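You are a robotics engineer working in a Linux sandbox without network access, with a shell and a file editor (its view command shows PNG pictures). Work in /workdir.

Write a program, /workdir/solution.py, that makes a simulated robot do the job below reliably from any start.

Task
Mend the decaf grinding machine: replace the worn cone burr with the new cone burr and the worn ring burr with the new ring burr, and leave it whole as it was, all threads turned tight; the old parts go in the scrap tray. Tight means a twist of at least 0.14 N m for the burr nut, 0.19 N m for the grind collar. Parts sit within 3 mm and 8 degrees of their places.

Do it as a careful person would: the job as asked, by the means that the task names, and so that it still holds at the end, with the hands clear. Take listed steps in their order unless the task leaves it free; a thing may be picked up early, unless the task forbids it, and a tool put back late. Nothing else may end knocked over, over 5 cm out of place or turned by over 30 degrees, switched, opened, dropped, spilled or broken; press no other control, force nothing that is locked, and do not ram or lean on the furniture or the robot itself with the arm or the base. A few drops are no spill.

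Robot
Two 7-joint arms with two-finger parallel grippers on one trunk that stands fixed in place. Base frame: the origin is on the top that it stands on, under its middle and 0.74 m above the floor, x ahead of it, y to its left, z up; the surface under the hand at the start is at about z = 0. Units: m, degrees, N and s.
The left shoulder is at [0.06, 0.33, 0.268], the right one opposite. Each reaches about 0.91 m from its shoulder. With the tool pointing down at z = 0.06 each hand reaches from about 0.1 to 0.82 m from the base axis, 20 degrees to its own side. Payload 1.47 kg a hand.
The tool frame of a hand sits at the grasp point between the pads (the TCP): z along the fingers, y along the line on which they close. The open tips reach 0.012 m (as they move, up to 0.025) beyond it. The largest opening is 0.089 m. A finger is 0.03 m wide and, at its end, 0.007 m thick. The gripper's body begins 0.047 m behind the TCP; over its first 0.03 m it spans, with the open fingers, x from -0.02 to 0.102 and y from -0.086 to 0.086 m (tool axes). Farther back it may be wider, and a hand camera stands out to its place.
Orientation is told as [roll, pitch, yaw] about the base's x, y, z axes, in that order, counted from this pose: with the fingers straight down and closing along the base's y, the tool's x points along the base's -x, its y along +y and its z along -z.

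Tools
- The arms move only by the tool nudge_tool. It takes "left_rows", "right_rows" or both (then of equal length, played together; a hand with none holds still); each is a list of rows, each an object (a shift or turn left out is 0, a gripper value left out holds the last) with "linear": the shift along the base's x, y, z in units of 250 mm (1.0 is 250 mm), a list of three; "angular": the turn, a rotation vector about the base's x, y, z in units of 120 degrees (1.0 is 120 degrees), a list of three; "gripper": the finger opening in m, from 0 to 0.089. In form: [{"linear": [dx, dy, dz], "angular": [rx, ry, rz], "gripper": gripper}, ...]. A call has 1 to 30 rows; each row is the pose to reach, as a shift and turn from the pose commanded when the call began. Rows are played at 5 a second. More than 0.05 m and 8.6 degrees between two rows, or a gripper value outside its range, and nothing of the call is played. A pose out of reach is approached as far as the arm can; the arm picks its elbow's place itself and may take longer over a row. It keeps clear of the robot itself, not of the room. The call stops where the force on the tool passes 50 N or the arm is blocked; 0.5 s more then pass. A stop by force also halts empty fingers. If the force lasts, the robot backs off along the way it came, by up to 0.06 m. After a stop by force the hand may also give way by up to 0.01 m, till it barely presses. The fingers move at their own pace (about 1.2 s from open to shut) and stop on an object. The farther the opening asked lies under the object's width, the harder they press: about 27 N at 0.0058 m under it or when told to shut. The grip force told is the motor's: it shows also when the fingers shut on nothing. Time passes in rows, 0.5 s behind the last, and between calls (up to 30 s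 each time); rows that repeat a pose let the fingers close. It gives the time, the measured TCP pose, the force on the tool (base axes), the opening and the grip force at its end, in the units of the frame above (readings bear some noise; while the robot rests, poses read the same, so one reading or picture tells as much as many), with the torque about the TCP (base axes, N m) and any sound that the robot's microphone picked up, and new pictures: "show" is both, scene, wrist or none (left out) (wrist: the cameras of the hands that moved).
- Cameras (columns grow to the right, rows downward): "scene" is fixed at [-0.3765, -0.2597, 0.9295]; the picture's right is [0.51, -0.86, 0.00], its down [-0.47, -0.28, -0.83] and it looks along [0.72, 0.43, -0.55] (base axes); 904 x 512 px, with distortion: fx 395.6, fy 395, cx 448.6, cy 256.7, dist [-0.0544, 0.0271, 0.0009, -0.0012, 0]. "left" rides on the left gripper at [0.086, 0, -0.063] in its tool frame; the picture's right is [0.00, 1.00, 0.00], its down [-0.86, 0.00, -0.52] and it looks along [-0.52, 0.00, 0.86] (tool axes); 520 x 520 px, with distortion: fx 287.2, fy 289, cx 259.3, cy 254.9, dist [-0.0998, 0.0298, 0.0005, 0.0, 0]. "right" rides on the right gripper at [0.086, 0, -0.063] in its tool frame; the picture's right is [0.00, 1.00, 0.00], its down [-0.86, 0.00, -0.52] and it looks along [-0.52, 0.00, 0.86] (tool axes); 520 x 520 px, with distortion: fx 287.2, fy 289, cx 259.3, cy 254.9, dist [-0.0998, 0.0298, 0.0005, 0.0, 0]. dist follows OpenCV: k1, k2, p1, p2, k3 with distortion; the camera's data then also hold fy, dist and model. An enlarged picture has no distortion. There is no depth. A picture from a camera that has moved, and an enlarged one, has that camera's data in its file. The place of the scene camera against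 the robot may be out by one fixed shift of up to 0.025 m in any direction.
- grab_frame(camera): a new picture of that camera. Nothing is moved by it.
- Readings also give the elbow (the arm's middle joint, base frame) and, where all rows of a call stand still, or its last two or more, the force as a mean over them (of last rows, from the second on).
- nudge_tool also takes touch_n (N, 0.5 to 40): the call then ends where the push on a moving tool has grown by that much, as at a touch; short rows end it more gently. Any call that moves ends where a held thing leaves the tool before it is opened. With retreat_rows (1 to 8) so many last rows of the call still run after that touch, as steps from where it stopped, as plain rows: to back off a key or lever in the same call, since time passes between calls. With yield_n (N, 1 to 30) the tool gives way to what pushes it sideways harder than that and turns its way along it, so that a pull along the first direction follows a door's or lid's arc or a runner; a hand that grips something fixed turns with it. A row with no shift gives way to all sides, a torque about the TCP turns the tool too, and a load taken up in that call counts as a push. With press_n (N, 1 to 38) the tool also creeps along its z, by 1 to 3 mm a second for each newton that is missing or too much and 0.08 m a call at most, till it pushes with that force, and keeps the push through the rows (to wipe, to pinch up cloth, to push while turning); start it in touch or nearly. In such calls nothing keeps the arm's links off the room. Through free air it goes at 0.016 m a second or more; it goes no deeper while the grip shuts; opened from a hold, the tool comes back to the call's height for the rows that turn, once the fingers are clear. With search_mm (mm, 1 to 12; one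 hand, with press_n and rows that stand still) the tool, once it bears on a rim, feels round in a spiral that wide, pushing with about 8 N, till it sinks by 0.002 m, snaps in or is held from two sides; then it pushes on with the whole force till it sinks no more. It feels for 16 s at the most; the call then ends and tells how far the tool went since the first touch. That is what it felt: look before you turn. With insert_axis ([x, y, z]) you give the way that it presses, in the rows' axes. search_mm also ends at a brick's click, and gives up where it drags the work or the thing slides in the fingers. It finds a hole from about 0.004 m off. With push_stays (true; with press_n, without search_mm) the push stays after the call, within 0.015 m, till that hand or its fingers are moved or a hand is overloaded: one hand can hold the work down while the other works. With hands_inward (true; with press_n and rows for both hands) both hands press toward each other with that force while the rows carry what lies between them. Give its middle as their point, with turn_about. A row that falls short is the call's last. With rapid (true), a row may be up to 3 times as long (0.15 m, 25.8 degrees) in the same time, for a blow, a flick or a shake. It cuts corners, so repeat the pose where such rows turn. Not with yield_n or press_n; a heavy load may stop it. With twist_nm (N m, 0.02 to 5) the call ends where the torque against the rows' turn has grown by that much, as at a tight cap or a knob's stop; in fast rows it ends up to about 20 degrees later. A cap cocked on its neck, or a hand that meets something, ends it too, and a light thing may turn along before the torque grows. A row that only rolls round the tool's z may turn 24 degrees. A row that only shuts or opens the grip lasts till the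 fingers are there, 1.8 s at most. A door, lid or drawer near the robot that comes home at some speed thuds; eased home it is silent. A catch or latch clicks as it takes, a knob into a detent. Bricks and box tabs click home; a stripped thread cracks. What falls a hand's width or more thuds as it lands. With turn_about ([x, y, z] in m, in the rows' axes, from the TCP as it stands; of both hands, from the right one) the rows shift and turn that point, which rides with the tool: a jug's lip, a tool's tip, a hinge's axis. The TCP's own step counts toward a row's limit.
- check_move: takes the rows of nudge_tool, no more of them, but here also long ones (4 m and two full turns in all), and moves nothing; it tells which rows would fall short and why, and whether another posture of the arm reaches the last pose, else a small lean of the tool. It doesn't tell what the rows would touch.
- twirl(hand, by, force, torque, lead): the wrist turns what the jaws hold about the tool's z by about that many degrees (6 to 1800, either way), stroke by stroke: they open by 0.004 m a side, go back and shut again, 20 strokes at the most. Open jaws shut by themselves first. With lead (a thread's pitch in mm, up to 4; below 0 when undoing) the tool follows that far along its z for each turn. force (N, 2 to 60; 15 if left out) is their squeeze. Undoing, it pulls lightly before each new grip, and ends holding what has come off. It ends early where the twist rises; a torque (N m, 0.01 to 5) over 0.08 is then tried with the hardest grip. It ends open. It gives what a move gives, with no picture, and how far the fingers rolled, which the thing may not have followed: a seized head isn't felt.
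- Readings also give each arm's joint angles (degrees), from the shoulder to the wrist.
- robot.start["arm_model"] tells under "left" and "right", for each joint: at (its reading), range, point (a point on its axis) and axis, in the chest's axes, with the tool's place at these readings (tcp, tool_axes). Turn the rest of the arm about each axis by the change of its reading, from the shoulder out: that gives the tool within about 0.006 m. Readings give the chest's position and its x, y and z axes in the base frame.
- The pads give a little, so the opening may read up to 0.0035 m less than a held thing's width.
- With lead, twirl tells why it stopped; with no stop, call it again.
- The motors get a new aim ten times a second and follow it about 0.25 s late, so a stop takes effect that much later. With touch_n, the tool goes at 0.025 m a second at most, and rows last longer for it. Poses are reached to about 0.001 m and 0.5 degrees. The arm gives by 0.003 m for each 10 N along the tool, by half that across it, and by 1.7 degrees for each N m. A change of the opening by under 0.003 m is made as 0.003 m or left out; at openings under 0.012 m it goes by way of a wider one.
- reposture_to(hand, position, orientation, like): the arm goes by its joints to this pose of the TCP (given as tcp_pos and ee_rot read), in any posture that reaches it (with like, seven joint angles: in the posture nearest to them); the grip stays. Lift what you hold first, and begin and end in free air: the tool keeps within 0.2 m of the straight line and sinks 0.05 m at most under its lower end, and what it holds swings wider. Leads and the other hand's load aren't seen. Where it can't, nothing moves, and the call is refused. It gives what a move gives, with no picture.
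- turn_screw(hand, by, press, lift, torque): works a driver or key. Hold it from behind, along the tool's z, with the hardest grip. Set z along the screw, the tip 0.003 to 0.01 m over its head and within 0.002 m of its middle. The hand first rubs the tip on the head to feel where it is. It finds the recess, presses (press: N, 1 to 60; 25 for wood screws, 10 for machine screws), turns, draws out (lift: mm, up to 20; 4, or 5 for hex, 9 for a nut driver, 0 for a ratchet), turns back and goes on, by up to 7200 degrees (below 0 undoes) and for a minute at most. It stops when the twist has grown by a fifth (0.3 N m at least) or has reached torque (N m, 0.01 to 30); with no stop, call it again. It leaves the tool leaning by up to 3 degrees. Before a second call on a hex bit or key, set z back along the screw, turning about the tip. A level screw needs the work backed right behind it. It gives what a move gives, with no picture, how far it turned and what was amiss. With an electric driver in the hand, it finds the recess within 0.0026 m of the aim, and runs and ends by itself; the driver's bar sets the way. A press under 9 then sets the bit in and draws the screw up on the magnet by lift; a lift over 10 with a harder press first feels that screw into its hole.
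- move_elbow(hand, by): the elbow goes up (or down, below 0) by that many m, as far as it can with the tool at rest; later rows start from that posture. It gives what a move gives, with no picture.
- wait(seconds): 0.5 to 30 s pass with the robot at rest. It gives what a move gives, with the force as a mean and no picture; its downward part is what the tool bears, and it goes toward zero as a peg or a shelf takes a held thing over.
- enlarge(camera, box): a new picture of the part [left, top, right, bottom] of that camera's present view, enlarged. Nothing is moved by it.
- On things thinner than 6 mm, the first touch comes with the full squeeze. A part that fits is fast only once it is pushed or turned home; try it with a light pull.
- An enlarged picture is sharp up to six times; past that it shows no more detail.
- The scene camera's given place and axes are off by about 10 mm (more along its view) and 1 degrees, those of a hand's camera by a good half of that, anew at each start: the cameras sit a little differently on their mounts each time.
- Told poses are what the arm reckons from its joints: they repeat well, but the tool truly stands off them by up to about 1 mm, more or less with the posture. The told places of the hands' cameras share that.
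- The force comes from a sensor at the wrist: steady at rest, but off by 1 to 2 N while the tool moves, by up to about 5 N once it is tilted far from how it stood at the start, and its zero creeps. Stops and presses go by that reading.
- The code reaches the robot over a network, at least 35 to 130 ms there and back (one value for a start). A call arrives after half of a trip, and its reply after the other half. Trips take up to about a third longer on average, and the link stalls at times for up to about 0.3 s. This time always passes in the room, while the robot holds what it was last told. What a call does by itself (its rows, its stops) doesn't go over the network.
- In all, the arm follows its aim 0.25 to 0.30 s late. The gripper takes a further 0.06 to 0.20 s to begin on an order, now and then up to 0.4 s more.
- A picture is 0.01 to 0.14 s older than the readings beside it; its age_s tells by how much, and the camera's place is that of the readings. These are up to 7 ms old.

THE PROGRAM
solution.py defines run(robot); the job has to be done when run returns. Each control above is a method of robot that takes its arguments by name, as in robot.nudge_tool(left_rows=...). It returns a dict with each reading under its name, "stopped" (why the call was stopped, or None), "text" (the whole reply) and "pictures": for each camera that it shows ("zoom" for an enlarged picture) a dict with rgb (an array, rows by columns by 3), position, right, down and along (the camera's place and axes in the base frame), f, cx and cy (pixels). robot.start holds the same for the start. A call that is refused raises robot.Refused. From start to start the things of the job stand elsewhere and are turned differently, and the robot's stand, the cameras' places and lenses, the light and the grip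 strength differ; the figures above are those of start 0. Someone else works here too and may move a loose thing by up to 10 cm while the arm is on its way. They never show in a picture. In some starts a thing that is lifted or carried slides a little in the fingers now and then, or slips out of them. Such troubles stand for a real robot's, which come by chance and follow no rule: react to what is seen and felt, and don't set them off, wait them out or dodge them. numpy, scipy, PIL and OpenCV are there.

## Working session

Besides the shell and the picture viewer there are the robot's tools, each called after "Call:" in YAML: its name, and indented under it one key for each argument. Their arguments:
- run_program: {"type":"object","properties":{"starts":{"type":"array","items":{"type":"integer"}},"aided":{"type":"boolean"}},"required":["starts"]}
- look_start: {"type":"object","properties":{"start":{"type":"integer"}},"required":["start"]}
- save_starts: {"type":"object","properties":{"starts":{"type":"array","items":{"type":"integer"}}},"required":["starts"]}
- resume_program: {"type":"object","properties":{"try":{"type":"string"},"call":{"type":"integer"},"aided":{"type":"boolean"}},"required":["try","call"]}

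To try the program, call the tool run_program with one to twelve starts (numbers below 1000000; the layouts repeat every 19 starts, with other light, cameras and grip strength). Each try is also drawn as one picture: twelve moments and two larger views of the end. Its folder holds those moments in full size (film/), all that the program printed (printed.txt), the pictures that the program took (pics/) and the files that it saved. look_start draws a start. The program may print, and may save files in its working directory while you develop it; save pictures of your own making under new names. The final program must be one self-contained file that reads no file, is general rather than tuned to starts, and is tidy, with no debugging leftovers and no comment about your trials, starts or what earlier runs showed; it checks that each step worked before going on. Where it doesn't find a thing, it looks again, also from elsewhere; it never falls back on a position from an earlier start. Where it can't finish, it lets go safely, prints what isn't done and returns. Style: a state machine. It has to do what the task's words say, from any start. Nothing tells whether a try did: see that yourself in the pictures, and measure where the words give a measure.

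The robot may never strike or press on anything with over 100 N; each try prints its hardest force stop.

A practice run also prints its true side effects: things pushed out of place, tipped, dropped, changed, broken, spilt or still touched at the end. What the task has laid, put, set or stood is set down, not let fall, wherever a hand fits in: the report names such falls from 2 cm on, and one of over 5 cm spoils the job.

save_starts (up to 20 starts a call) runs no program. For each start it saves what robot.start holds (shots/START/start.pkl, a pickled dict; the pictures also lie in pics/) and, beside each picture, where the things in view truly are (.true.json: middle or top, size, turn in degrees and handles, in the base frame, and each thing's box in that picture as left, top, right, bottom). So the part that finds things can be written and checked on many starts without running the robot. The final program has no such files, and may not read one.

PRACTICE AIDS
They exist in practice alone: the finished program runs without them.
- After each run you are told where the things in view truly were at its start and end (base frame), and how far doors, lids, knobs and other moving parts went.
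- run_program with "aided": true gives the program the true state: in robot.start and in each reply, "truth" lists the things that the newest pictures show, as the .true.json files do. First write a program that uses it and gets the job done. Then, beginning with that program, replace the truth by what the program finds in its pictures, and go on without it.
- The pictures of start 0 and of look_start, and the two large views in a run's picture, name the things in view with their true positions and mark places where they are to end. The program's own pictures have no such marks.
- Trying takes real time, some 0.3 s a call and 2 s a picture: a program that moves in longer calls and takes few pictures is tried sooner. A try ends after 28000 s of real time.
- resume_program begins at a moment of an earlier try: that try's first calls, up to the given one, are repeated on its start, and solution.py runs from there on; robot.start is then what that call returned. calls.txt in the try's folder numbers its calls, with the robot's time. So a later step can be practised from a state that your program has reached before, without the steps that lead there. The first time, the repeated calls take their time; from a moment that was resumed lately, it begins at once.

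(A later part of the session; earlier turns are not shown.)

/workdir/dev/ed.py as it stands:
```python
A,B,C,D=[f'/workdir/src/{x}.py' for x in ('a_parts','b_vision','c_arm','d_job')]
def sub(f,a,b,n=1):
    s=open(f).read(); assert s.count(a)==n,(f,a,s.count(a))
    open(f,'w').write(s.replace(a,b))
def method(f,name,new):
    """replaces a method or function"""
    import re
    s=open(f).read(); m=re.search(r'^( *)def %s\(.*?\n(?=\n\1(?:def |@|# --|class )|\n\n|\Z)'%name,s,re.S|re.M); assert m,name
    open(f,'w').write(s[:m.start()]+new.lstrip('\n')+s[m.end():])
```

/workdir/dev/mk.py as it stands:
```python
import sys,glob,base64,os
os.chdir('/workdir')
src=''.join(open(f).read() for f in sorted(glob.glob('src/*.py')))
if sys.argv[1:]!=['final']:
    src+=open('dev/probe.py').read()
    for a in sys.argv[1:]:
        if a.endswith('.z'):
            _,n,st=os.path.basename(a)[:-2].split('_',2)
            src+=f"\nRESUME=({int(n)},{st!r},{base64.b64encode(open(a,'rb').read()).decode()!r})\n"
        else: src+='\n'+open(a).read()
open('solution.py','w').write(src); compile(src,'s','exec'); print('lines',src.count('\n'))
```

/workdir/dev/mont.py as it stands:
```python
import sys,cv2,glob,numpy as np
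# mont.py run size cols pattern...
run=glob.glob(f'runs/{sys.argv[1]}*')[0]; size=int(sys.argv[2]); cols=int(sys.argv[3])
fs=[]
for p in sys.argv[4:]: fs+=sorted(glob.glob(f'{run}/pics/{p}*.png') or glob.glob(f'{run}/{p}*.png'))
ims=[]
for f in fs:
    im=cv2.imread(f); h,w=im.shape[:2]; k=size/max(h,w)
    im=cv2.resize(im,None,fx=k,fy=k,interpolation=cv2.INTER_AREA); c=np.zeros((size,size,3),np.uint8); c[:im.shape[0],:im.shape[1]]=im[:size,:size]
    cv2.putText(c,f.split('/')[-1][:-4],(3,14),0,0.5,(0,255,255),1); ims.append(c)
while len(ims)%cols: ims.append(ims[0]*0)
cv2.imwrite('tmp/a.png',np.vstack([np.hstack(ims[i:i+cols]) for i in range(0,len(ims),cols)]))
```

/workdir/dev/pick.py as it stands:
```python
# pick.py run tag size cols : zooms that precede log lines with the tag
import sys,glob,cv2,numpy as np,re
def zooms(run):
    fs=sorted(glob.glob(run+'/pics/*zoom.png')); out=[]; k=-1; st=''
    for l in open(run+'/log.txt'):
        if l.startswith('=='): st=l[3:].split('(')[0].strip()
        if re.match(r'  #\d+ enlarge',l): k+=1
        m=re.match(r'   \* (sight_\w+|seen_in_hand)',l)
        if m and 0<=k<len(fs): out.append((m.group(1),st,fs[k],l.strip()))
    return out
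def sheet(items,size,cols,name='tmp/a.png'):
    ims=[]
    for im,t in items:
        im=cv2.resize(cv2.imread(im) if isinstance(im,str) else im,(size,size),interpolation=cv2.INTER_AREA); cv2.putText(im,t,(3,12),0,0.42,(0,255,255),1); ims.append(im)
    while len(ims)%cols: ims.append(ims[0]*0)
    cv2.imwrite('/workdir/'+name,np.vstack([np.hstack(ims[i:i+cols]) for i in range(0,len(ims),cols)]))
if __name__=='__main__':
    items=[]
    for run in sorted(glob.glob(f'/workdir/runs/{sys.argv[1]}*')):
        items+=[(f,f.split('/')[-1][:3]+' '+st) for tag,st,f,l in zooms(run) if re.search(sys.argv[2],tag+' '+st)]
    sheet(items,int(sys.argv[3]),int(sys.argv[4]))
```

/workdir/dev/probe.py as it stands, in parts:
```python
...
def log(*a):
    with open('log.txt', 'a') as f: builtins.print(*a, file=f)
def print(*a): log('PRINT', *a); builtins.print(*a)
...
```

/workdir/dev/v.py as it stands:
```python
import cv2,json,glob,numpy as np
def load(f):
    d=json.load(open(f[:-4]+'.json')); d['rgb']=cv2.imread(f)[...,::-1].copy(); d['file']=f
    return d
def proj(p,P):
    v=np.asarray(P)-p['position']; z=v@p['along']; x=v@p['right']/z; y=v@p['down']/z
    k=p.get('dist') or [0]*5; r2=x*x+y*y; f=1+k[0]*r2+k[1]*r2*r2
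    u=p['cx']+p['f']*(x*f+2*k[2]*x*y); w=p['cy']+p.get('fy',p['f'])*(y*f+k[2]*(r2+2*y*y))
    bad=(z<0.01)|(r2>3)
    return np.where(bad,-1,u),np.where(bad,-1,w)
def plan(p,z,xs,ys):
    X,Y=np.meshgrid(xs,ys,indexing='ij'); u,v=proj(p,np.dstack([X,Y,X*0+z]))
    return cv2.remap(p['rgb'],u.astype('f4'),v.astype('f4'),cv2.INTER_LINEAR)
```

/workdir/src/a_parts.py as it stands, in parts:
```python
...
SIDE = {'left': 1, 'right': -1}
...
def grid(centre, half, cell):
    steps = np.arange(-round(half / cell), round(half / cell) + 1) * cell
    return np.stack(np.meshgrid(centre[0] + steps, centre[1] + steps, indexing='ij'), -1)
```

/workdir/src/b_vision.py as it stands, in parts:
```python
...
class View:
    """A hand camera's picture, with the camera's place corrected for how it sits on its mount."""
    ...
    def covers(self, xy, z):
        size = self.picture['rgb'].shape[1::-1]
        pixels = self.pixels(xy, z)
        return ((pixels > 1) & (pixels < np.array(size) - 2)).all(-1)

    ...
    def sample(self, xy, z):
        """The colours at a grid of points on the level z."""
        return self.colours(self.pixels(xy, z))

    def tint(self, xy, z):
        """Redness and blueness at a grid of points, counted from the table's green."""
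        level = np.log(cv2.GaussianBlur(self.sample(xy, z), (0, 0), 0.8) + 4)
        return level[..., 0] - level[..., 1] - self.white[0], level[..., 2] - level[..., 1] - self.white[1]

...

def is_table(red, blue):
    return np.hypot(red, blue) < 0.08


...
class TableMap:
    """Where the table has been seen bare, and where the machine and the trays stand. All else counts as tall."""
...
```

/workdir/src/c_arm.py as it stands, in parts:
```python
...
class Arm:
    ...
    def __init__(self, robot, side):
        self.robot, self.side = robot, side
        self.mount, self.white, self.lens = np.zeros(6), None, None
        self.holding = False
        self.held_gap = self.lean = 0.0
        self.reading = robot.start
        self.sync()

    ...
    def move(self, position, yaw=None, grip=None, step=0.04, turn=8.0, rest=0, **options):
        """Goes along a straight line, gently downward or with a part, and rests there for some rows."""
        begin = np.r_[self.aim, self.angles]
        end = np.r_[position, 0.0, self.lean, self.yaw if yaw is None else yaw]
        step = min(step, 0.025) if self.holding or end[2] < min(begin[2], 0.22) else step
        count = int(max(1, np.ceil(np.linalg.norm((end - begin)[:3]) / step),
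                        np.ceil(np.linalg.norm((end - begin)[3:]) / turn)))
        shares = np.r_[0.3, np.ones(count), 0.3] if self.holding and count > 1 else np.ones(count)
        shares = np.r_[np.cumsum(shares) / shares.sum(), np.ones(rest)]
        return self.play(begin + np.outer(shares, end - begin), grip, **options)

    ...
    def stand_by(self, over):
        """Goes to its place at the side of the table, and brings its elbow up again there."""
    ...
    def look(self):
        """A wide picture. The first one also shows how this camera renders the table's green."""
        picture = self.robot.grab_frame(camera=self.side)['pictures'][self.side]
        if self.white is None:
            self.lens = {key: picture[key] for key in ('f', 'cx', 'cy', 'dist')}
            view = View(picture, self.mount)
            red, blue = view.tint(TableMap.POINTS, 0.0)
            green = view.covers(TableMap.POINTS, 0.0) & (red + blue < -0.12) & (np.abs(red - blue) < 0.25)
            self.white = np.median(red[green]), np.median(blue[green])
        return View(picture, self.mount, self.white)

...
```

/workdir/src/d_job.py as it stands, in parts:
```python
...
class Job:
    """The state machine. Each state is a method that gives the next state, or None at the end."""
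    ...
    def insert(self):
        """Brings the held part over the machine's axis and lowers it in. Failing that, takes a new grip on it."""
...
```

View /workdir/tmp/a.png

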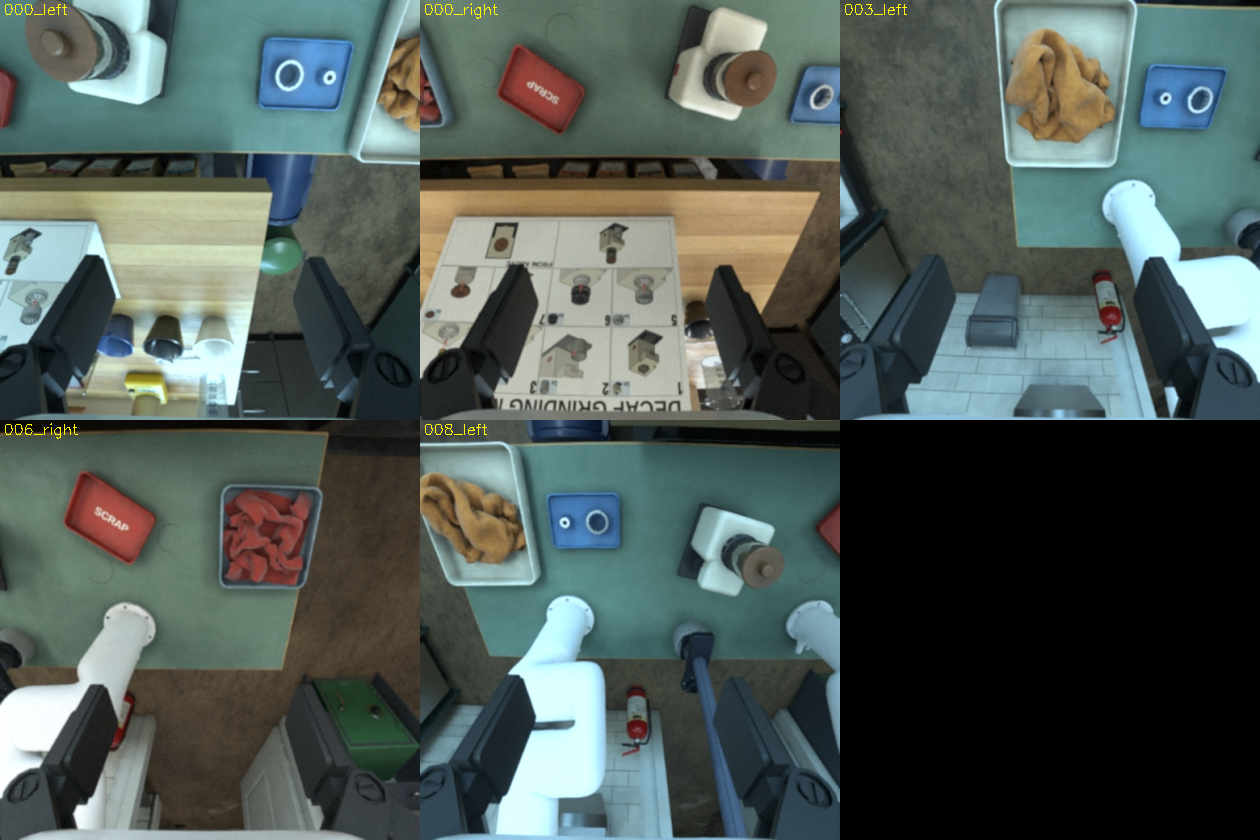

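```bash
cd /workdir && grep -n -m1 -B14 -A16 '^!! Hindered' runs/036_start45/log.txt | cut -c1-250; echo; grep -n -B2 '^!! Hindered' runs/036_start48/log.txt | cut -c1-330;
```

```text
247-   * find_rim 286.1,88.2 z=237 r=23.63 q=0.72 s=0.82
248-   * seen_in_hand worn ring burr 35.5 true x,y=0.4,-0.7 hold=34.8 tilt=0 believed off=0.9 hold=35.3
249-== set_down worn ring burr (after call 146, 225s)
250-  #147 check_move r 
251-  #148 230s mv r  p=259.8,-371.0,250.1 r=0.2,0.0,42.4 F=0.1,-0.1,-1.1 Tz=-0.01 g=47.7 J=-59,-70,30,154,28,93,91 
252-  #149 grab_frame r 
253-  #150 check_move r 
254-   * choose_place ('258.3,-350.5 yaw -315.0 room 6', [np.int64(0)])
255-  #151 231s mv r  p=257.5,-350.9,250.2 r=-0.1,0.1,45.0 F=-0.1,-0.2,-1.2 Tz=0.0 g=47.7 J=-54,-72,30,154,28,94,93 
256-  #152 234s mv r  p=257.4,-350.9,71.8 r=-0.1,0.1,45.0 F=0.4,-0.1,-0.8 Tz=0.0 g=47.7 J=-21,-47,24,180,24,46,114 
257-  #153 enlarge r 
258-   * find_rim 259.4,-349.1 z=56 r=23.86 q=0.95 s=0.91
259-   * seen_in_hand worn ring burr 34.7 true x,y=0.4,0.2 hold=34.8 tilt=0 believed off=0.9 hold=35.3
260-  #154 236s mv r {'touch_n': 3.0} p=257.3,-351.0,64.6 r=-0.1,0.2,45.0 F=-0.1,-0.1,-0.9 Tz=0.0 g=47.7 J=-21,-45,25,181,25,44,114  right hand out of reach, approached as far as the arm can: row 5 (row 5: the arm would meet the robot's body; short b
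261:!! Hindered the right hand was stopped: out of reach
262-PRINT Hindered: the right hand was stopped: out of reach
263-== back_off worn ring burr (after call 154, 236s)
264-== lift worn ring burr (after call 154, 236s)
265-  #155 239s mv r  p=256.9,-350.8,251.3 r=0.0,-0.3,45.0 F=-0.1,-0.1,-0.9 Tz=0.0 g=47.7 J=-27,-62,14,156,13,85,113 
266-  #156 enlarge r 
267-   * find_rim 258.8,-348.8 z=235 r=23.91 q=0.89 s=0.86
268-   * seen_in_hand worn ring burr 34.7 true x,y=0.1,-0.2 hold=35.3 tilt=0 believed off=0.9 hold=35.3
269-== set_down worn ring burr (after call 156, 239s)
270-  #157 check_move r 
271-  #158 241s mv r  p=261.6,-373.9,250.9 r=0.0,-0.2,41.1 F=-0.1,0.1,-1.0 Tz=-0.01 g=47.7 J=-30,-60,12,156,11,83,114 
272-  #159 grab_frame r 
273-  #160 check_move r 
274-   * choose_place ('258.1,-350.3 yaw -60.0 room 6', [np.int64(0)])
275-  #161 248s mv r  p=259.2,-352.7,250.7 r=0.0,0.0,-93.2 F=-0.1,-0.2,-1.0 Tz=0.0 g=47.7 J=40,-70,-29,154,-27,93,-59 
276-  #162 250s mv r  p=259.3,-350.2,251.0 r=0.0,-0.2,-59.9 F=-0.1,-0.1,-0.9 Tz=0.0 g=47.7 J=51,-76,-32,154,-32,98,-84 
277-  #163 252s mv r  p=258.5,-350.3,72.0 r=0.0,-0.2,-60.0 F=0.1,0.1,-1.0 Tz=0.0 g=47.7 J=41,-72,-64,176,-63,74,-83 

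259-   * seen_in_hand worn ring burr 34.3 true x,y=0.1,-0.1 hold=34.7 tilt=0 believed off=0.1 hold=34.3
260-  #154 224s mv r {'touch_n': 3.0} p=257.7,-350.8,63.5 r=0.1,-0.2,45.0 F=0.4,0.0,-1.7 Tz=0.0 g=46.8 J=-21,-44,24,181,25,43,113  right hand out of reach, approached as far as the arm can: row 5 (row 5: the arm would meet the robot's body; short by 0.005 m and
261:!! Hindered the right hand was stopped: out of reach
--
279-   * seen_in_hand worn ring burr 34.3 true x,y=0.4,0.6 hold=34.0 tilt=0 believed off=0.1 hold=34.3
280-  #164 234s mv r {'touch_n': 3.0} p=257.9,-351.4,61.5 r=0.0,0.0,44.9 F=0.2,-0.1,-1.6 Tz=0.0 g=46.8 J=-21,-44,25,181,25,42,114  right hand out of reach, approached as far as the arm can: row 6 (row 6: the arm would meet the robot's body; short by 0.006 m and
281:!! Hindered the right hand was stopped: out of reach
```

```bash
cd /workdir && for s in 45 46 50; do echo "### $s"; grep -n -B9 '^!! Dropped' runs/036_start$s/log.txt | grep -v check_move | cut -c1-210 | sed 's/ J=[-0-9,]*//; s/Tz=[-0-9.]* //' ; done | head -80
```

```text
### 45
399-  #251 404s mv r  p=263.9,-278.7,249.5 r=0.2,0.1,99.2 F=-0.2,0.1,-0.5 g=19.1 
400-  #252 406s mv r  p=259.0,-369.8,249.7 r=-0.2,0.0,42.6 F=0.0,0.1,-0.3 g=19.1 
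401-  #253 grab_frame r 
403-   * choose_place ('258.4,-410.6 yaw -75.0 room 8', [np.int64(0)])
404-  #255 413s mv r  p=258.1,-407.8,249.2 r=0.1,0.1,-92.7 F=0.0,-0.2,-0.5 g=19.1 
405-  #256 414s mv r  p=258.2,-411.2,250.0 r=0.2,0.2,-75.2 F=-0.1,-0.1,-0.4 g=19.1 
406-  #257 415s mv r  p=258.6,-411.1,181.4 r=0.1,0.3,-75.3 F=-0.1,-0.1,0.2 g=0.0 stopped in row 4 (right hand): the held thing left the tool heard: thud
407:!! Dropped 
--
521-  #338 552s mv r  p=289.9,-375.6,250.3 r=0.1,-0.2,98.6 F=-0.1,-0.3,0.6 g=43.7 
522-  #339 554s mv r  p=289.4,-376.1,249.9 r=0.3,19.9,98.7 F=0.1,-0.4,0.1 g=43.7 
523-  #340 555s mv r  p=289.1,-375.5,200.4 r=0.2,19.8,98.7 F=-0.3,-0.2,0.4 g=43.7 
524-  #341 561s mv r {'touch_n': 4} p=289.9,-375.7,141.4 r=0.2,19.8,98.7 F=0.0,-0.3,0.5 g=43.7 
525-  #342 568s mv r {'touch_n': 4} p=289.8,-376.2,81.5 r=0.2,19.8,98.7 F=-0.3,-0.2,0.2 g=43.7 
526-  #343 573s mv r {'touch_n': 4} p=290.2,-376.0,37.8 r=0.2,19.8,98.8 F=0.1,-0.7,0.7 g=43.7 
527-  #344 579s mv r  p=289.6,-375.3,38.4 r=0.5,19.8,98.7 F=-0.2,0.7,2.9 g=31.3 
528-== lift worn cone burr (after call 344, 579s)
529-  #345 582s mv r  p=289.9,-376.2,250.6 r=0.1,19.8,98.7 F=-0.3,-0.4,0.1 g=0.0  heard: thud
530:!! Dropped 
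### 46
441-  #279 441s mv r  p=287.2,219.6,149.9 r=-0.2,-0.3,-140.6 F=0.2,-0.1,-0.1 g=43.9 
442-  #280 442s mv r  p=287.7,219.5,49.3 r=-0.2,-0.1,-140.6 F=0.2,-0.4,-0.1 g=43.9 
443-  #281 444s mv r {'touch_n': 4} p=287.3,219.3,26.7 r=-0.2,-0.1,-140.6 F=0.2,-0.1,0.0 g=43.9 
444-  #282 446s mv r  p=287.3,219.3,26.8 r=-0.2,-0.1,-140.6 F=0.3,-0.1,0.1 g=19.6 
445-  #283 enlarge r 
446-   * find_rim 285.9,218.4 z=13 r=7.19 q=0.94 s=0.78
447-   * seen_in_hand burr nut 27.2 true x,y=0.2,-0.7 hold=26.8 tilt=0 believed off=-0.1 hold=26.8
448-== lift burr nut (after call 283, 446s)
449-  #284 448s mv r  p=287.6,219.7,144.7 r=-0.2,0.0,-140.7 F=0.5,-0.3,0.2 g=0.0 stopped in row 6 (right hand): the held thing left the tool
450:!! Dropped 
--
478-  #299 458s mv r  p=290.1,216.8,149.9 r=-0.1,0.0,-140.6 F=0.4,0.0,-0.1 g=43.2 
479-  #300 460s mv r  p=289.9,215.6,49.7 r=-0.1,0.0,-140.7 F=0.3,-0.2,0.0 g=43.2 
480-  #301 462s mv r {'touch_n': 4} p=290.3,216.3,27.4 r=-0.1,0.1,-140.7 F=0.1,-0.1,0.1 g=43.2 
481-  #302 463s mv r  p=290.4,216.2,27.1 r=-0.1,0.1,-140.7 F=0.2,-0.2,0.1 g=19.6 
482-  #303 enlarge r 
483-   * find_rim 289.0,215.6 z=14 r=7.15 q=0.94 s=0.77
484-   * seen_in_hand burr nut 27.1 true x,y=-0.4,-0.1 hold=27.1 tilt=0 believed off=0.1 hold=27.1
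485-== lift burr nut (after call 303, 463s)
486-  #304 465s mv r  p=290.0,216.3,132.4 r=-0.1,0.1,-140.7 F=0.5,-0.1,0.0 g=0.0 stopped in row 6 (right hand): the held thing left the tool
487:!! Dropped 
--
508-   * choose_grip yaw -140 lean 0 room 21
509-  #315 475s mv r  p=281.5,217.5,249.9 r=-0.1,-0.1,-140.2 F=0.4,-0.2,-0.2 g=43.7 
510-  #316 476s mv r  p=282.0,217.1,200.1 r=-0.1,0.0,-140.3 F=0.3,-0.4,0.3 g=43.7 
511-  #317 483s mv r {'touch_n': 4} p=281.4,217.5,80.3 r=-0.1,0.0,-140.2 F=0.2,-0.4,0.0 g=43.7 
512-  #318 486s mv r {'touch_n': 4} p=281.8,217.1,28.1 r=-0.1,0.0,-140.2 F=0.6,0.0,-0.1 g=43.7 
513-  #319 488s mv r  p=281.7,217.2,28.0 r=-0.1,0.0,-140.2 F=0.3,-0.2,0.0 g=14.7 
514-== lift burr nut (after call 319, 488s)
515-  #320 490s mv r  p=281.5,217.2,197.5 r=-0.1,0.0,-140.2 F=0.7,-0.3,-0.1 g=0.0 stopped in row 9 (right hand): the held thing left the tool
516:!! Dropped 
--
550-   * choose_place ('156.0,124.0 yaw -0.0 room 20', {0, 35, -20})
552-  #342 528s mv r  p=190.9,117.5,249.6 r=0.0,0.0,-4.1 F=0.4,-0.1,-0.5 g=19.6 
553-  #343 grab_frame r 
554-  #344 530s mv r  p=156.2,123.9,249.6 r=0.1,-0.2,0.0 F=0.4,-0.2,-0.4 g=19.6 
555-  #345 531s mv r  p=156.6,123.3,175.2 r=-0.1,-0.1,0.0 F=0.4,-0.4,-0.2 g=0.0 stopped in row 5 (right hand): the held thing left the tool heard: thud
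556:!! Dropped 
### 50
454-   * seen_in_hand burr nut 27.9 true x,y=0.7,-0.4 hold=27.0 tilt=0 believed off=0.1 hold=27.0
455-== lift burr nut (after call 290, 450s)
456-  #291 452s mv r  p=142.9,-115.8,250.2 r=-0.1,-0.1,136.5 F=0.2,0.1,-0.5 g=20.6 
457-  #292 enlarge r 
458-   * find_rim 141.1,-114.7 z=235 r=7.26 q=0.97 s=0.85
459-   * seen_in_hand burr nut 27.9 true x,y=0.2,0.1 hold=27.2 tilt=0 believed off=0.1 hold=27.0
460-== insert burr nut (after call 292, 452s)
462-  #294 455s mv r  p=219.6,-6.6,250.3 r=0.2,-0.5,-154.6 F=-0.1,-0.1,-0.2 g=0.0 stopped in row 10 (right hand): the held thing left the tool heard: thud
463:!! Dropped 
```

```bash
cd /workdir && sed -n '408,520p' runs/036_start45/log.txt | grep -v 'check_move\|enlarge\|find_rim' | cut -c1-200 | sed 's/ J=[-0-9,]*//; s/Tz=[-0-9.]* //; s/; the readings.*//' | head -60; python3 dev/pick.py 036_start45 'sight_part.*worn cone' 260 5
```

```text
== recover worn cone burr (after call 257, 415s)
PRINT The worn cone burr has slipped out of the fingers.
  #258 417s mv r  p=258.7,-411.1,180.9 r=0.1,0.2,-75.3 F=-0.1,-0.1,0.5 g=43.7 
== search worn cone burr (after call 258, 417s)
  #260 418s mv r  p=258.3,-410.9,249.7 r=0.2,0.2,-75.2 F=0.2,-0.1,0.5 g=43.7 
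  #261 419s mv r  p=255.2,-416.5,249.8 r=-0.1,-0.2,-76.3 F=-0.1,0.0,0.3 g=43.7 
  #262 grab_frame r 
   * find_outline ('291.6,-375.1', 60)
  #265 421s mv r  p=299.6,-438.0,249.4 r=0.0,-0.3,-79.1 F=-0.3,0.3,0.2 g=43.7 
   * find_outline ('293.1,-375.6', 55)
   * sight_part True 291.4,-376.4 foot 0.006 upright [true 292.0,-377.0,18.0 tilt 0]
== pick_up worn cone burr (after call 266, 421s)
   * choose_grip yaw -51 lean 0 room 4
  #269 423s mv r  p=327.9,-428.1,249.4 r=-0.1,-0.1,-51.1 F=-0.3,0.0,0.3 g=43.7 
  #270 425s mv r  p=326.9,-428.1,149.6 r=-0.1,-0.1,-51.3 F=-0.2,0.1,0.4 g=43.7 
   * sight_part True 291.8,-376.2 foot 0.006 upright [true 292.0,-377.0,18.0 tilt 0]
  #272 426s mv r  p=291.0,-376.7,149.6 r=-0.1,-0.3,-51.3 F=-0.3,0.1,0.7 g=43.7 
  #273 428s mv r  p=291.3,-376.0,64.6 r=-0.1,-0.1,-51.3 F=0.1,0.0,0.6 g=43.7 
  #274 430s mv r {'touch_n': 4} p=292.2,-376.4,49.5 r=0.0,-0.1,-51.3 F=-0.3,-0.3,1.4 g=43.3 stopped in row 5 (right hand): TOUCH
  #275 431s mv r  p=291.4,-375.8,250.6 r=0.0,0.0,-51.3 F=0.0,-0.2,0.4 g=43.7 
== pick_up worn cone burr (after call 275, 431s)
   * choose_grip yaw -51 lean 10 room 0
  #278 433s mv r  p=327.5,-427.8,250.1 r=-0.1,0.2,-51.3 F=-0.2,-0.1,0.4 g=43.7 
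  #279 434s mv r  p=326.8,-427.6,149.9 r=-0.1,0.1,-51.4 F=-0.2,0.0,0.6 g=43.7 
   * sight_part True 291.7,-376.7 foot 0.006 upright [true 292.0,-377.0,18.0 tilt 0]
  #281 436s mv r  p=327.1,-426.8,249.6 r=0.0,0.0,-51.3 F=0.0,-0.2,0.1 g=43.7 
  #282 436s mv r  p=290.2,-375.5,250.1 r=-0.1,-0.1,-51.3 F=-0.4,0.1,0.5 g=43.7 
  #283 438s mv r  p=290.5,-375.7,249.9 r=-0.1,10.0,-51.4 F=-0.1,0.0,0.6 g=43.7 
  #284 439s mv r  p=290.9,-375.7,200.2 r=-0.1,10.0,-51.4 F=-0.2,-0.1,0.6 g=43.7 
  #285 445s mv r {'touch_n': 4} p=290.8,-375.5,140.5 r=-0.1,10.0,-51.4 F=-0.1,-0.2,0.8 g=43.7 
  #286 452s mv r {'touch_n': 4} p=291.0,-375.6,81.5 r=-0.1,9.9,-51.4 F=0.2,0.0,0.7 g=43.7 
  #287 456s mv r {'touch_n': 4} p=291.0,-375.5,51.0 r=0.0,9.9,-51.4 F=-0.1,-0.2,1.3 g=43.3 stopped in row 18 (right hand): TOUCH
  #288 458s mv r  p=289.5,-375.6,249.2 r=0.0,9.8,-51.4 F=0.2,-0.4,0.7 g=43.7 
== pick_up worn cone burr (after call 288, 458s)
   * choose_grip yaw -65 lean -10 room 0
  #291 459s mv r  p=291.1,-375.7,249.7 r=0.0,0.0,-51.4 F=-0.2,-0.2,0.5 g=43.7 
  #292 460s mv r  p=313.5,-436.0,249.2 r=-0.1,0.2,-65.1 F=-0.1,0.0,0.5 g=43.7 
  #293 462s mv r  p=313.0,-435.6,149.5 r=-0.2,0.2,-65.0 F=-0.2,-0.2,0.6 g=43.7 
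   * sight_part True 291.6,-376.4 foot 0.006 upright [true 292.0,-377.0,18.0 tilt 0]
  #295 463s mv r  p=313.5,-435.1,250.4 r=0.0,-0.1,-65.0 F=-0.1,-0.3,0.6 g=43.7 
  #296 464s mv r  p=291.6,-377.4,250.0 r=-0.1,-0.1,-65.0 F=-0.3,-0.4,0.4 g=43.7 
  #297 465s mv r  p=291.6,-378.0,249.7 r=0.2,-9.9,-65.4 F=-0.1,-0.1,0.5 g=43.7 
  #298 466s mv r  p=291.1,-378.2,199.1 r=0.0,-9.7,-65.4 F=-0.1,-0.2,0.2 g=43.7 
  #299 473s mv r {'touch_n': 4} p=291.6,-377.8,139.9 r=0.0,-9.7,-65.4 F=-0.3,-0.1,0.4 g=43.7 
  #300 480s mv r {'touch_n': 4} p=291.5,-377.3,81.0 r=0.0,-9.7,-65.4 F=-0.2,-0.4,0.4 g=43.7 
  #301 484s mv r {'touch_n': 4} p=292.0,-377.2,51.5 r=0.1,-9.7,-65.4 F=0.0,-1.2,1.8 g=43.7 stopped in row 17 (right hand): TOUCH
  #302 485s mv r  p=291.1,-377.8,250.2 r=0.0,-10.2,-65.3 F=0.0,-0.2,0.1 g=43.7 
== pick_up worn cone burr (after call 302, 485s)
   * choose_grip yaw -79 lean -20 room 1
  #305 487s mv r  p=291.4,-378.3,250.2 r=0.1,0.0,-65.4 F=-0.2,-0.3,0.3 g=43.7 
  #306 488s mv r  p=299.0,-439.5,249.6 r=-0.2,0.0,-79.3 F=-0.2,-0.1,0.2 g=43.7 
  #307 489s mv r  p=298.0,-438.4,149.3 r=-0.2,0.0,-79.2 F=0.0,-0.2,0.4 g=43.7 
   * sight_part True 291.8,-376.7 foot 0.006 upright [true 292.0,-377.0,18.0 tilt 0]
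  #309 491s mv r  p=298.8,-438.7,249.7 r=0.0,-0.1,-79.2 F=0.0,-0.3,0.2 g=43.7 
  #310 492s mv r  p=290.9,-376.6,249.5 r=-0.2,-0.1,-79.2 F=0.0,-0.5,0.4 g=43.7 
  #311 493s mv r  p=291.5,-377.2,249.8 r=-0.1,-20.0,-79.2 F=0.0,-0.4,0.4 g=43.7 
  #312 494s mv r  p=290.7,-376.4,199.9 r=-0.1,-20.0,-79.3 F=-0.1,-0.1,0.2 g=43.7 
  #313 501s mv r {'touch_n': 4} p=291.5,-376.8,140.2 r=-0.1,-20.0,-79.3 F=-0.4,-0.4,0.1 g=43.7 
  #314 508s mv r {'touch_n': 4} p=291.3,-376.6,80.9 r=-0.1,-20.0,-79.3 F=-0.2,-0.2,0.6 g=43.7 
  #315 512s mv r {'touch_n': 4} p=291.9,-377.3,52.1 r=0.0,-20.0,-79.3 F=-0.1,-0.3,0.7 g=43.7 stopped in row 17 (right hand): TOUCH
```

View /workdir/tmp/a.png

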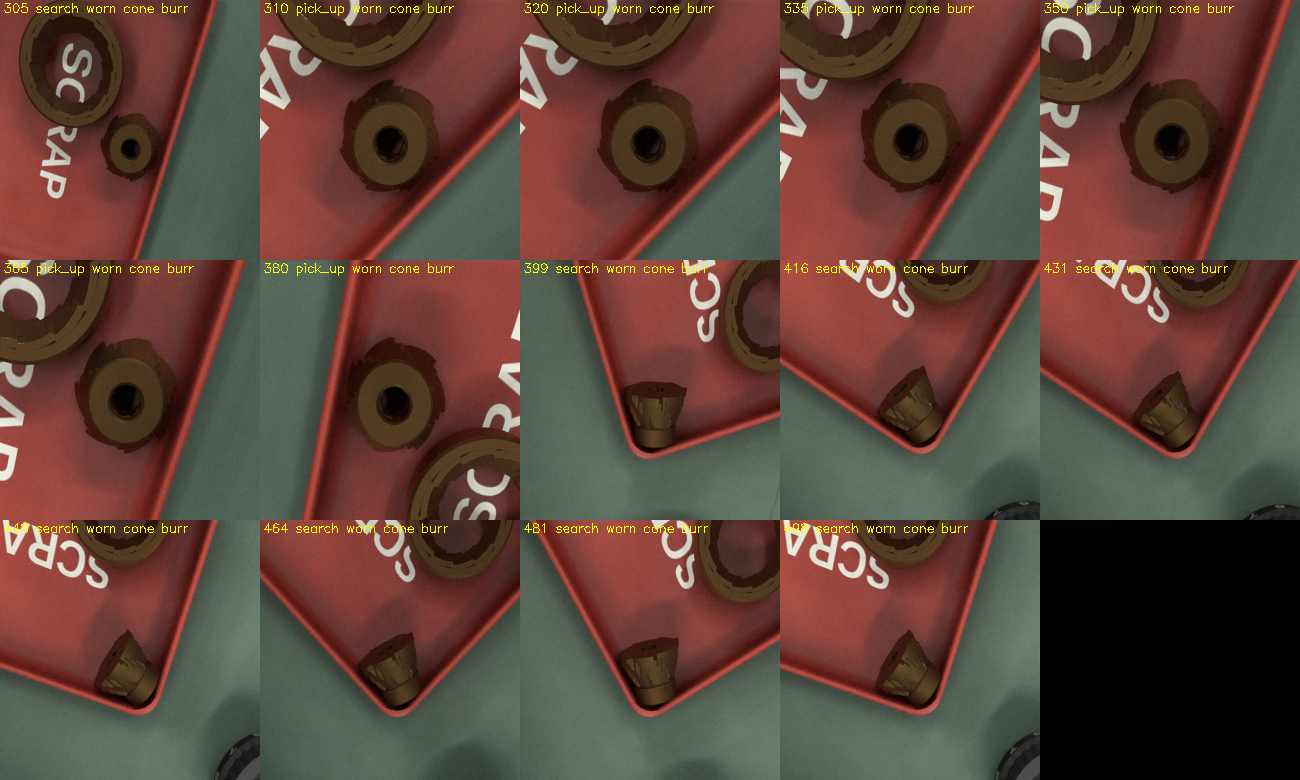

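```bash
cd /workdir && cat > solution.py <<'E'
def run(robot):
    robot.nudge_tool(right_rows=[{'linear':[0,0,0.1],'gripper':0.05},{'linear':[0,0,0.2]}])
    robot.wait(seconds=2)
E
grep -n 'left the tool' runs/036_start45/calls.txt | cut -c1-200; sed -n '255,259p' runs/036_start45/calls.txt | cut -c1-120
```

```text
255 412.9 s nudge_tool
256 414.1 s nudge_tool
257 415.3 s nudge_tool
258 417.1 s nudge_tool
259 417.2 s check_move
```

Call:
resume_program:
  try: "036_start45"
  call: 257

```text
start 45: the program ran to its end; ended at 419 s after 2 calls; force stops 0; side effects: burr cone worn was dropped, not set down; picture: runs/037_start45/film.png
truly, at the start (base frame, m): decaf grinder middle [0.264, 0.095, 0.087], turned -106.0 degrees; new cone burr middle [0.251, 0.358, 0.018], turned -90.0 degrees; new ring burr middle [0.251, 0.29, 0.017], turned -90.0 degrees; dose hopper middle [0.285, 0.089, 0.197], turned -106.0 degrees; hopper lid middle [0.285, 0.089, 0.233], turned -106.0 degrees; catch cup middle [0.222, 0.107, 0.042], turned -106.0 degrees; grind collar middle [0.285, 0.089, 0.161], turned -106.0 degrees; burr scrap tray top [0.255, -0.374, 0.006], turned -98.0 degrees; burr change leaflet middle [0.543, -0.126, 0.293], turned -90.0 degrees
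truly, at the end (base frame, m): decaf grinder middle [0.264, 0.095, 0.087], turned -106.0 degrees; new cone burr middle [0.251, 0.358, 0.018], turned -90.0 degrees; new ring burr middle [0.251, 0.29, 0.017], turned -90.0 degrees; dose hopper middle [0.239, -0.127, 0.03], turned 53.0 degrees; hopper lid middle [0.239, -0.127, 0.066], turned 53.0 degrees; catch cup middle [0.222, 0.107, 0.042], turned -106.0 degrees; burr nut middle [0.167, -0.078, 0.008], turned -142.0 degrees; grind collar middle [0.277, -0.225, 0.018], turned -17.0 degrees; worn cone burr middle [0.292, -0.377, 0.018], turned -141.0 degrees; worn ring burr middle [0.26, -0.349, 0.017], turned 9.0 degrees; burr scrap tray top [0.256, -0.374, 0.006], turned -97.0 degrees; scrap tray middle [0.256, -0.374, 0.013], turned -97.0 degrees; red napkin middle [0.214, -0.583, 0.018], its own corners [[0.147, -0.499, 0.005], [0.126, -0.66, 0.005], [0.306, -0.643, 0.005], [0.274, -0.499, 0.005]], 33% lying open; linen basket middle [0.216, -0.585, 0.018], turned -90.0 degrees; orange t-shirt middle [0.263, 0.554, 0.036], its own corners (two of the hem, then the upper outer ends) [[0.208, 0.472, 0.006], [0.199, 0.638, 0.013], [0.236, 0.605, 0.015], [0.259, 0.523, 0.005]], the middle of its top edge [0.272, 0.614, 0.009], 19% lying open; burr change leaflet middle [0.543, -0.126, 0.293], turned -90.0 degrees
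```

Call:
save_starts:
  starts: [1001,1002,1003,1004,1005,1006,1007,1008,1009,1010,1011,1012,1013,1014,1015,1016,1017,1018,1019,1020]

```text
shots/1001: start.pkl, pics/000_scene.true.json, pics/000_right.true.json, pics/000_left.true.json
shots/1002: start.pkl, pics/000_scene.true.json, pics/000_right.true.json, pics/000_left.true.json
shots/1003: start.pkl, pics/000_scene.true.json, pics/000_right.true.json, pics/000_left.true.json
shots/1004: start.pkl, pics/000_scene.true.json, pics/000_right.true.json, pics/000_left.true.json
shots/1005: start.pkl, pics/000_scene.true.json, pics/000_right.true.json, pics/000_left.true.json
shots/1006: start.pkl, pics/000_scene.true.json, pics/000_right.true.json, pics/000_left.true.json
shots/1007: start.pkl, pics/000_scene.true.json, pics/000_right.true.json, pics/000_left.true.json
shots/1008: start.pkl, pics/000_scene.true.json, pics/000_right.true.json, pics/000_left.true.json
shots/1009: start.pkl, pics/000_scene.true.json, pics/000_right.true.json, pics/000_left.true.json
shots/1010: start.pkl, pics/000_scene.true.json, pics/000_right.true.json, pics/000_left.true.json
shots/1011: start.pkl, pics/000_scene.true.json, pics/000_right.true.json, pics/000_left.true.json
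shots/1012: start.pkl, pics/000_scene.true.json, pics/000_right.true.json, pics/000_left.true.json
shots/1013: start.pkl, pics/000_scene.true.json, pics/000_right.true.json, pics/000_left.true.json
shots/1014: start.pkl, pics/000_scene.true.json, pics/000_right.true.json, pics/000_left.true.json
shots/1015: start.pkl, pics/000_scene.true.json, pics/000_right.true.json, pics/000_left.true.json
shots/1016: start.pkl, pics/000_scene.true.json, pics/000_right.true.json, pics/000_left.true.json
shots/1017: start.pkl, pics/000_scene.true.json, pics/000_right.true.json, pics/000_left.true.json
shots/1018: start.pkl, pics/000_scene.true.json, pics/000_right.true.json, pics/000_left.true.json
shots/1019: start.pkl, pics/000_scene.true.json, pics/000_right.true.json, pics/000_left.true.json
shots/1020: start.pkl, pics/000_scene.true.json, pics/000_right.true.json, pics/000_left.true.json
```

```bash
cd /workdir && cat dev/off.py dev/data.py | head -60; ls shots | wc -l; cat runs/036_start43/pics/003_left.json | head -c 700
```

```text
import sys,io,zlib,pickle,glob,numpy as np,cv2
sys.path[:0]=['/workdir/dev']
from v import load
from pick import zooms,sheet
G={'__name__':'sol'}
import types; M=types.ModuleType('sol'); sys.modules['sol']=M
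exec(''.join(open(f).read() for f in sorted(glob.glob('/workdir/src/*.py'))),M.__dict__)
globals().update({k:v for k,v in M.__dict__.items() if not k.startswith('__')})
def snap(f):
    class U(pickle.Unpickler):
        def persistent_load(s,k): return M.__dict__[{'Tray':'Box'}.get(k,k)]
    return U(io.BytesIO(zlib.decompress(open(f,'rb').read()))).load()
def mm(v): return ','.join('%.1f' % (1000 * x) for x in np.ravel(v))
# collects the sight_part zooms of runs with the truth
from off import *
import re
def cases(prefix):
    for run in sorted(glob.glob(f'/workdir/runs/{prefix}*')):
        snaps=sorted(glob.glob(run+'/snap_*.z'))
        if not snaps: continue
        j=snap(snaps[-1]); fs=sorted(glob.glob(run+'/pics/*zoom.png')); k=-1; name=''; side='r'
        for t in j.map.trays.values():
            if not hasattr(t,'top'): t.width,t.length,t.top=0.11,0.15,t.rim
        for l in open(run+'/log.txt'):
            m=re.match(r'== \w+ (.*) \(after',l)
            if m: name=m[1]
            m=re.match(r'  #(\d+) enlarge (\w)',l)
            if m: k+=1; side={'l':'left','r':'right'}[m[2]]; n=int(m[1])
            m=re.match(r'   \* sight_part (\w+) (\S+) foot (\S+) (\w+) \[true (\S+) tilt (\S+)\]',l)
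            if m and k<len(fs):
                a=j.arms[side]; xy=np.array(eval(m[2]))/1000; c=np.array(eval(m[5]))/1000
                yield dict(run=run[-11:],n=n,name=name,view=View(load(fs[k]),a.mount,a.white),xy=xy,foot=float(m[3]),pose=m[4],true=c,tilt=int(m[6]),job=j,file=fs[k],snaps=snaps)
39
{"position": [0.3452, 0.5212, 0.4838], "right": [0.0019, -1.0, -0.0015], "down": [-0.8574, -0.0024, 0.5147], "along": [-0.5147, 0.0003, -0.8574], "f": 287.2, "cx": 259.3, "cy": 254.9, "fy": 289.0, "dist": [-0.0998, 0.0298, 0.0005, 0.0, 0], "model": "radial", "age_s": 0.038}
```

```bash
cd /workdir && python3 - <<'E'
import sys; sys.path.insert(0,'dev')
from ed import *
sub(B,'''def is_table(red, blue):''','''def table_tint(view):
    """The commonest tint close in front of the robot. That is the table's, whatever cast the camera has."""
    points = grid((0.2, 0.0), 0.5, 0.004)
    near = view.covers(points, 0.0) & (np.abs(points[..., 0] - 0.2) < 0.18)
    tints = np.stack(view.tint(points, 0.0), -1)[near]
    tints = tints[tints[:, 0] < 0][::7]
    alike = np.linalg.norm(tints[:, None] - tints, axis=-1) < 0.06
    return np.median(tints[alike[alike.sum(1).argmax()]], axis=0)


def is_table(red, blue):''')
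sub(C,'''            view = View(picture, self.mount)
            red, blue = view.tint(TableMap.POINTS, 0.0)
            green = view.covers(TableMap.POINTS, 0.0) & (red + blue < -0.12) & (np.abs(red - blue) < 0.25)
            self.white = np.median(red[green]), np.median(blue[green])
''','''            self.white = table_tint(View(picture, self.mount))
''')
E
cat > dev/t13.py <<'E'
from off import *
import time
rows=[]
for run in sorted(glob.glob('/workdir/runs/03[0-6]*'))+sorted(glob.glob('/workdir/shots/*')):
    for side in ('left','right'):
        fs=sorted(glob.glob(run+f'/pics/*_{side}.png'))
        if not fs or ('runs' in run and len(fs)<3): continue
        out=[]
        for f in (fs[1:4] if 'runs' in run else fs[:1]):
            v=View(load(f),np.zeros(6)); t=time.time(); w=table_tint(v); out.append(w)
        v=View(load(fs[1] if 'runs' in run else fs[0]),np.zeros(6),out[0])
        P=TableMap.POINTS; near=v.covers(P,0.)&(abs(P[...,0]-0.2)<0.18)&(abs(P[...,1])<0.5); r,b=v.tint(P,0.); d=np.hypot(r,b)[near]
        rgb=np.median(v.sample(P,0.)[near][d<0.08],axis=0)
        rows.append((run[-11:],side,out[0],np.ptp(out,axis=0).max(),(d<0.08).mean(),(d<0.12).mean(),rgb))
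W=np.array([r[2] for r in rows]); print(len(rows),'range',W.min(0).round(2),W.max(0).round(2),'sd',W.std(0).round(2))
print('max change between pictures',sorted([(round(float(r[3]),3),r[0],r[1]) for r in rows])[-5:])
print('least share',sorted([(round(r[4],2),round(r[5],2),r[0],r[1]) for r in rows])[:6])
print('darkest',sorted([(r[6][1].round(),r[0],r[1]) for r in rows])[:4],'brightest',sorted([(r[6][1].round(),r[0],r[1]) for r in rows])[-4:])
for k in (0,1): 
    o=sorted(rows,key=lambda r:r[2][k]); print([(r[0],r[1][0],r[2].round(2).tolist()) for r in o[:3]+o[-3:]])
E
cd dev && python3 t13.py
```

```text
140 range [-0.42 -0.24] [-0.07 -0.01] sd [0.04 0.04]
max change between pictures [(0.012, '035_start41', 'right'), (0.013, '034_start33', 'left'), (0.013, '035_start42', 'left'), (0.016, '031_start26', 'left'), (0.018, '031_start30', 'left')]
least share [(np.float64(0.5), np.float64(0.52), '/shots/1012', 'left'), (np.float64(0.52), np.float64(0.53), 'dir/shots/5', 'left'), (np.float64(0.53), np.float64(0.54), '/shots/1005', 'right'), (np.float64(0.53), np.float64(0.54), '/shots/1007', 'right'), (np.float64(0.53), np.float64(0.55), '/shots/1019', 'right'), (np.float64(0.55), np.float64(0.56), 'ir/shots/16', 'left')]
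darkest [(np.float32(87.0), '035_start37', 'left'), (np.float32(96.0), '/shots/1004', 'right'), (np.float32(96.0), '036_start47', 'right'), (np.float32(97.0), '/shots/1002', 'left')] brightest [(np.float32(162.0), 'ir/shots/15', 'right'), (np.float32(164.0), '036_start47', 'left'), (np.float32(166.0), 'dir/shots/4', 'left'), (np.float32(177.0), '036_start48', 'left')]
[('036_start43', 'l', [-0.42, -0.01]), ('031_start30', 'l', [-0.24, -0.11]), ('/shots/1016', 'l', [-0.23, -0.08]), ('/shots/1017', 'l', [-0.08, -0.16]), ('/shots/1007', 'l', [-0.08, -0.2]), ('/shots/1015', 'l', [-0.07, -0.17])]
[('036_start44', 'l', [-0.12, -0.24]), ('036_start44', 'r', [-0.15, -0.24]), ('/shots/1004', 'l', [-0.1, -0.23]), ('031_start31', 'r', [-0.17, -0.07]), ('036_start52', 'l', [-0.19, -0.07]), ('036_start43', 'l', [-0.42, -0.01])]
```

```bash
cd /workdir && cp -r src tmp/src_v4 && python3 - <<'E'
import sys; sys.path.insert(0,'dev')
from ed import *
sub(B,'''    tints = np.stack(view.tint(points, 0.0), -1)[near]
    tints = tints[tints[:, 0] < 0][::7]
''','''    tints = np.stack(view.tint(points, 0.0), -1)[near][::11]
''')
sub(C,"self.held_gap = self.lean = 0.0","self.held_gap = self.lean = self.roll = 0.0")
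sub(C,"end = np.r_[position, 0.0, self.lean,","end = np.r_[position, self.roll, self.lean,")
E
(cd dev && python3 t13.py | head -3)
cat > dev/x_hand.py <<'E'
def _exp(j):
    L,R=j.arms['left'],j.arms['right']
    for a in (L,R): a.stand_by(0.31)
    X,Z=0.3,0.36
    for a in (L,R):
        s=SIDE[a.side]; j.arm=a
        log('to place',a.move(np.array([X,0.2*s,Z]),180*s,grip=0.02))
        a.roll=90*s
        log('roll',a.move(np.array([X,0.1*s,Z])))
    log('L in',L.move(np.array([X,0.025,Z])))
    j.arm=R
    for d in (0.02,0.01,0.005,0.002,0.0):
        log('R in',d,R.move(np.array([X,-0.025-d,Z]),step=0.005,touch_n=3))
    R.look(); L.look(); j.robot.grab_frame(camera='scene')
    log('R touch',R.move(np.array([X,-0.015,Z]),step=0.001,touch_n=3))
    log('R out',R.move(np.array([X,-0.1,Z])))
    # giver fingers down, camera away from the taker
    j.arm=L; L.roll=0
    log('L down',L.move(np.array([X,0.1,Z+0.015]),270))
    log('L down',L.move(np.array([X,0.012,Z+0.015]),270,grip=0.048))
    j.arm=R
    for d in (0.03,0.01,0.0,-0.01):
        log('R in',d,R.move(np.array([X,-0.028-d,Z]),step=0.005,touch_n=3,grip=0.072))
    R.look(); j.robot.grab_frame(camera='scene')
    log('R out',R.move(np.array([X,-0.1,Z])))
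    for a in (L,R):
        s=SIDE[a.side]; j.arm=a; a.roll=0
        log('back',a.move(np.array([X,0.2*s,Z]),180*s))
        a.stand_by(0.31)
Job.survey=_exp
E
python3 dev/mk.py dev/x_hand.py
```

```text
140 range [-0.42 -0.24] [-0.07 -0.01] sd [0.04 0.04]
max change between pictures [(0.012, '035_start41', 'right'), (0.012, '035_start42', 'left'), (0.013, '034_start33', 'left'), (0.016, '031_start26', 'left'), (0.019, '031_start30', 'left')]
least share [(np.float64(0.5), np.float64(0.52), '/shots/1012', 'left'), (np.float64(0.52), np.float64(0.53), 'dir/shots/5', 'left'), (np.float64(0.53), np.float64(0.54), '/shots/1005', 'right'), (np.float64(0.53), np.float64(0.54), '/shots/1007', 'right'), (np.float64(0.53), np.float64(0.55), '/shots/1019', 'right'), (np.float64(0.55), np.float64(0.56), 'ir/shots/16', 'left')]
lines 1575
```

Call:
run_program:
  starts: [44]

```text
start 44: the program ran to its end; ended at 54 s after 30 calls; force stops 0; side effects: none; picture: runs/039_start44/film.png
truly, at the start (base frame, m): decaf grinder middle [0.155, 0.068, 0.087], turned -81.0 degrees; new cone burr middle [0.301, 0.408, 0.018], turned -90.0 degrees; new ring burr middle [0.301, 0.34, 0.017], turned -90.0 degrees; dose hopper middle [0.177, 0.071, 0.197], turned -81.0 degrees; hopper lid middle [0.177, 0.071, 0.233], turned -81.0 degrees; catch cup middle [0.111, 0.061, 0.042], turned -81.0 degrees; grind collar middle [0.177, 0.071, 0.161], turned -81.0 degrees; burr scrap tray top [0.303, -0.281, 0.006], turned -79.0 degrees; burr change leaflet middle [0.56, -0.141, 0.293], turned -87.0 degrees; spares tray middle [0.301, 0.37, 0.008], turned -90.0 degrees
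truly, at the end (base frame, m): decaf grinder middle [0.155, 0.068, 0.087], turned -81.0 degrees; new cone burr middle [0.301, 0.408, 0.018], turned -90.0 degrees; new ring burr middle [0.301, 0.34, 0.017], turned -90.0 degrees; dose hopper middle [0.177, 0.071, 0.197], turned -81.0 degrees; hopper lid middle [0.177, 0.071, 0.233], turned -81.0 degrees; catch cup middle [0.111, 0.061, 0.042], turned -81.0 degrees; grind collar middle [0.177, 0.071, 0.161], turned -81.0 degrees; burr scrap tray top [0.303, -0.281, 0.006], turned -79.0 degrees; orange t-shirt middle [0.313, 0.604, 0.036], its own corners (two of the hem, then the upper outer ends) [[0.258, 0.522, 0.006], [0.25, 0.688, 0.013], [0.287, 0.655, 0.015], [0.309, 0.573, 0.005]], the middle of its top edge [0.322, 0.664, 0.009], 19% lying open; red napkin middle [0.264, -0.533, 0.018], its own corners [[0.197, -0.45, 0.005], [0.176, -0.61, 0.005], [0.356, -0.594, 0.005], [0.324, -0.449, 0.005]], 33% lying open; linen basket middle [0.266, -0.535, 0.018], turned -90.0 degrees; laundry basket middle [0.306, 0.598, 0.023], turned -90.0 degrees; spares tray middle [0.301, 0.37, 0.008], turned -90.0 degrees
```

```bash
cd /workdir && cut -c1-330 runs/038_start44/log.txt | sed 's/Tz=[-0-9.]* //; s/; the readings.*//' | grep -v '^R in\|None$\|TRUTH'; python3 dev/mont.py 038 640 2 '0[1-9]*_scene' '0[1-9]*_right'
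```

```text
cut: runs/038_start44/log.txt: No such file or directory
Traceback (most recent call last):
  File "/workdir/dev/mont.py", line 3, in <module>
    run=glob.glob(f'runs/{sys.argv[1]}*')[0]; size=int(sys.argv[2]); cols=int(sys.argv[3])
        ~~~~~~~~~~~~~~~~~~~~~~~~~~~~~~~~~^^^
IndexError: list index out of range
```

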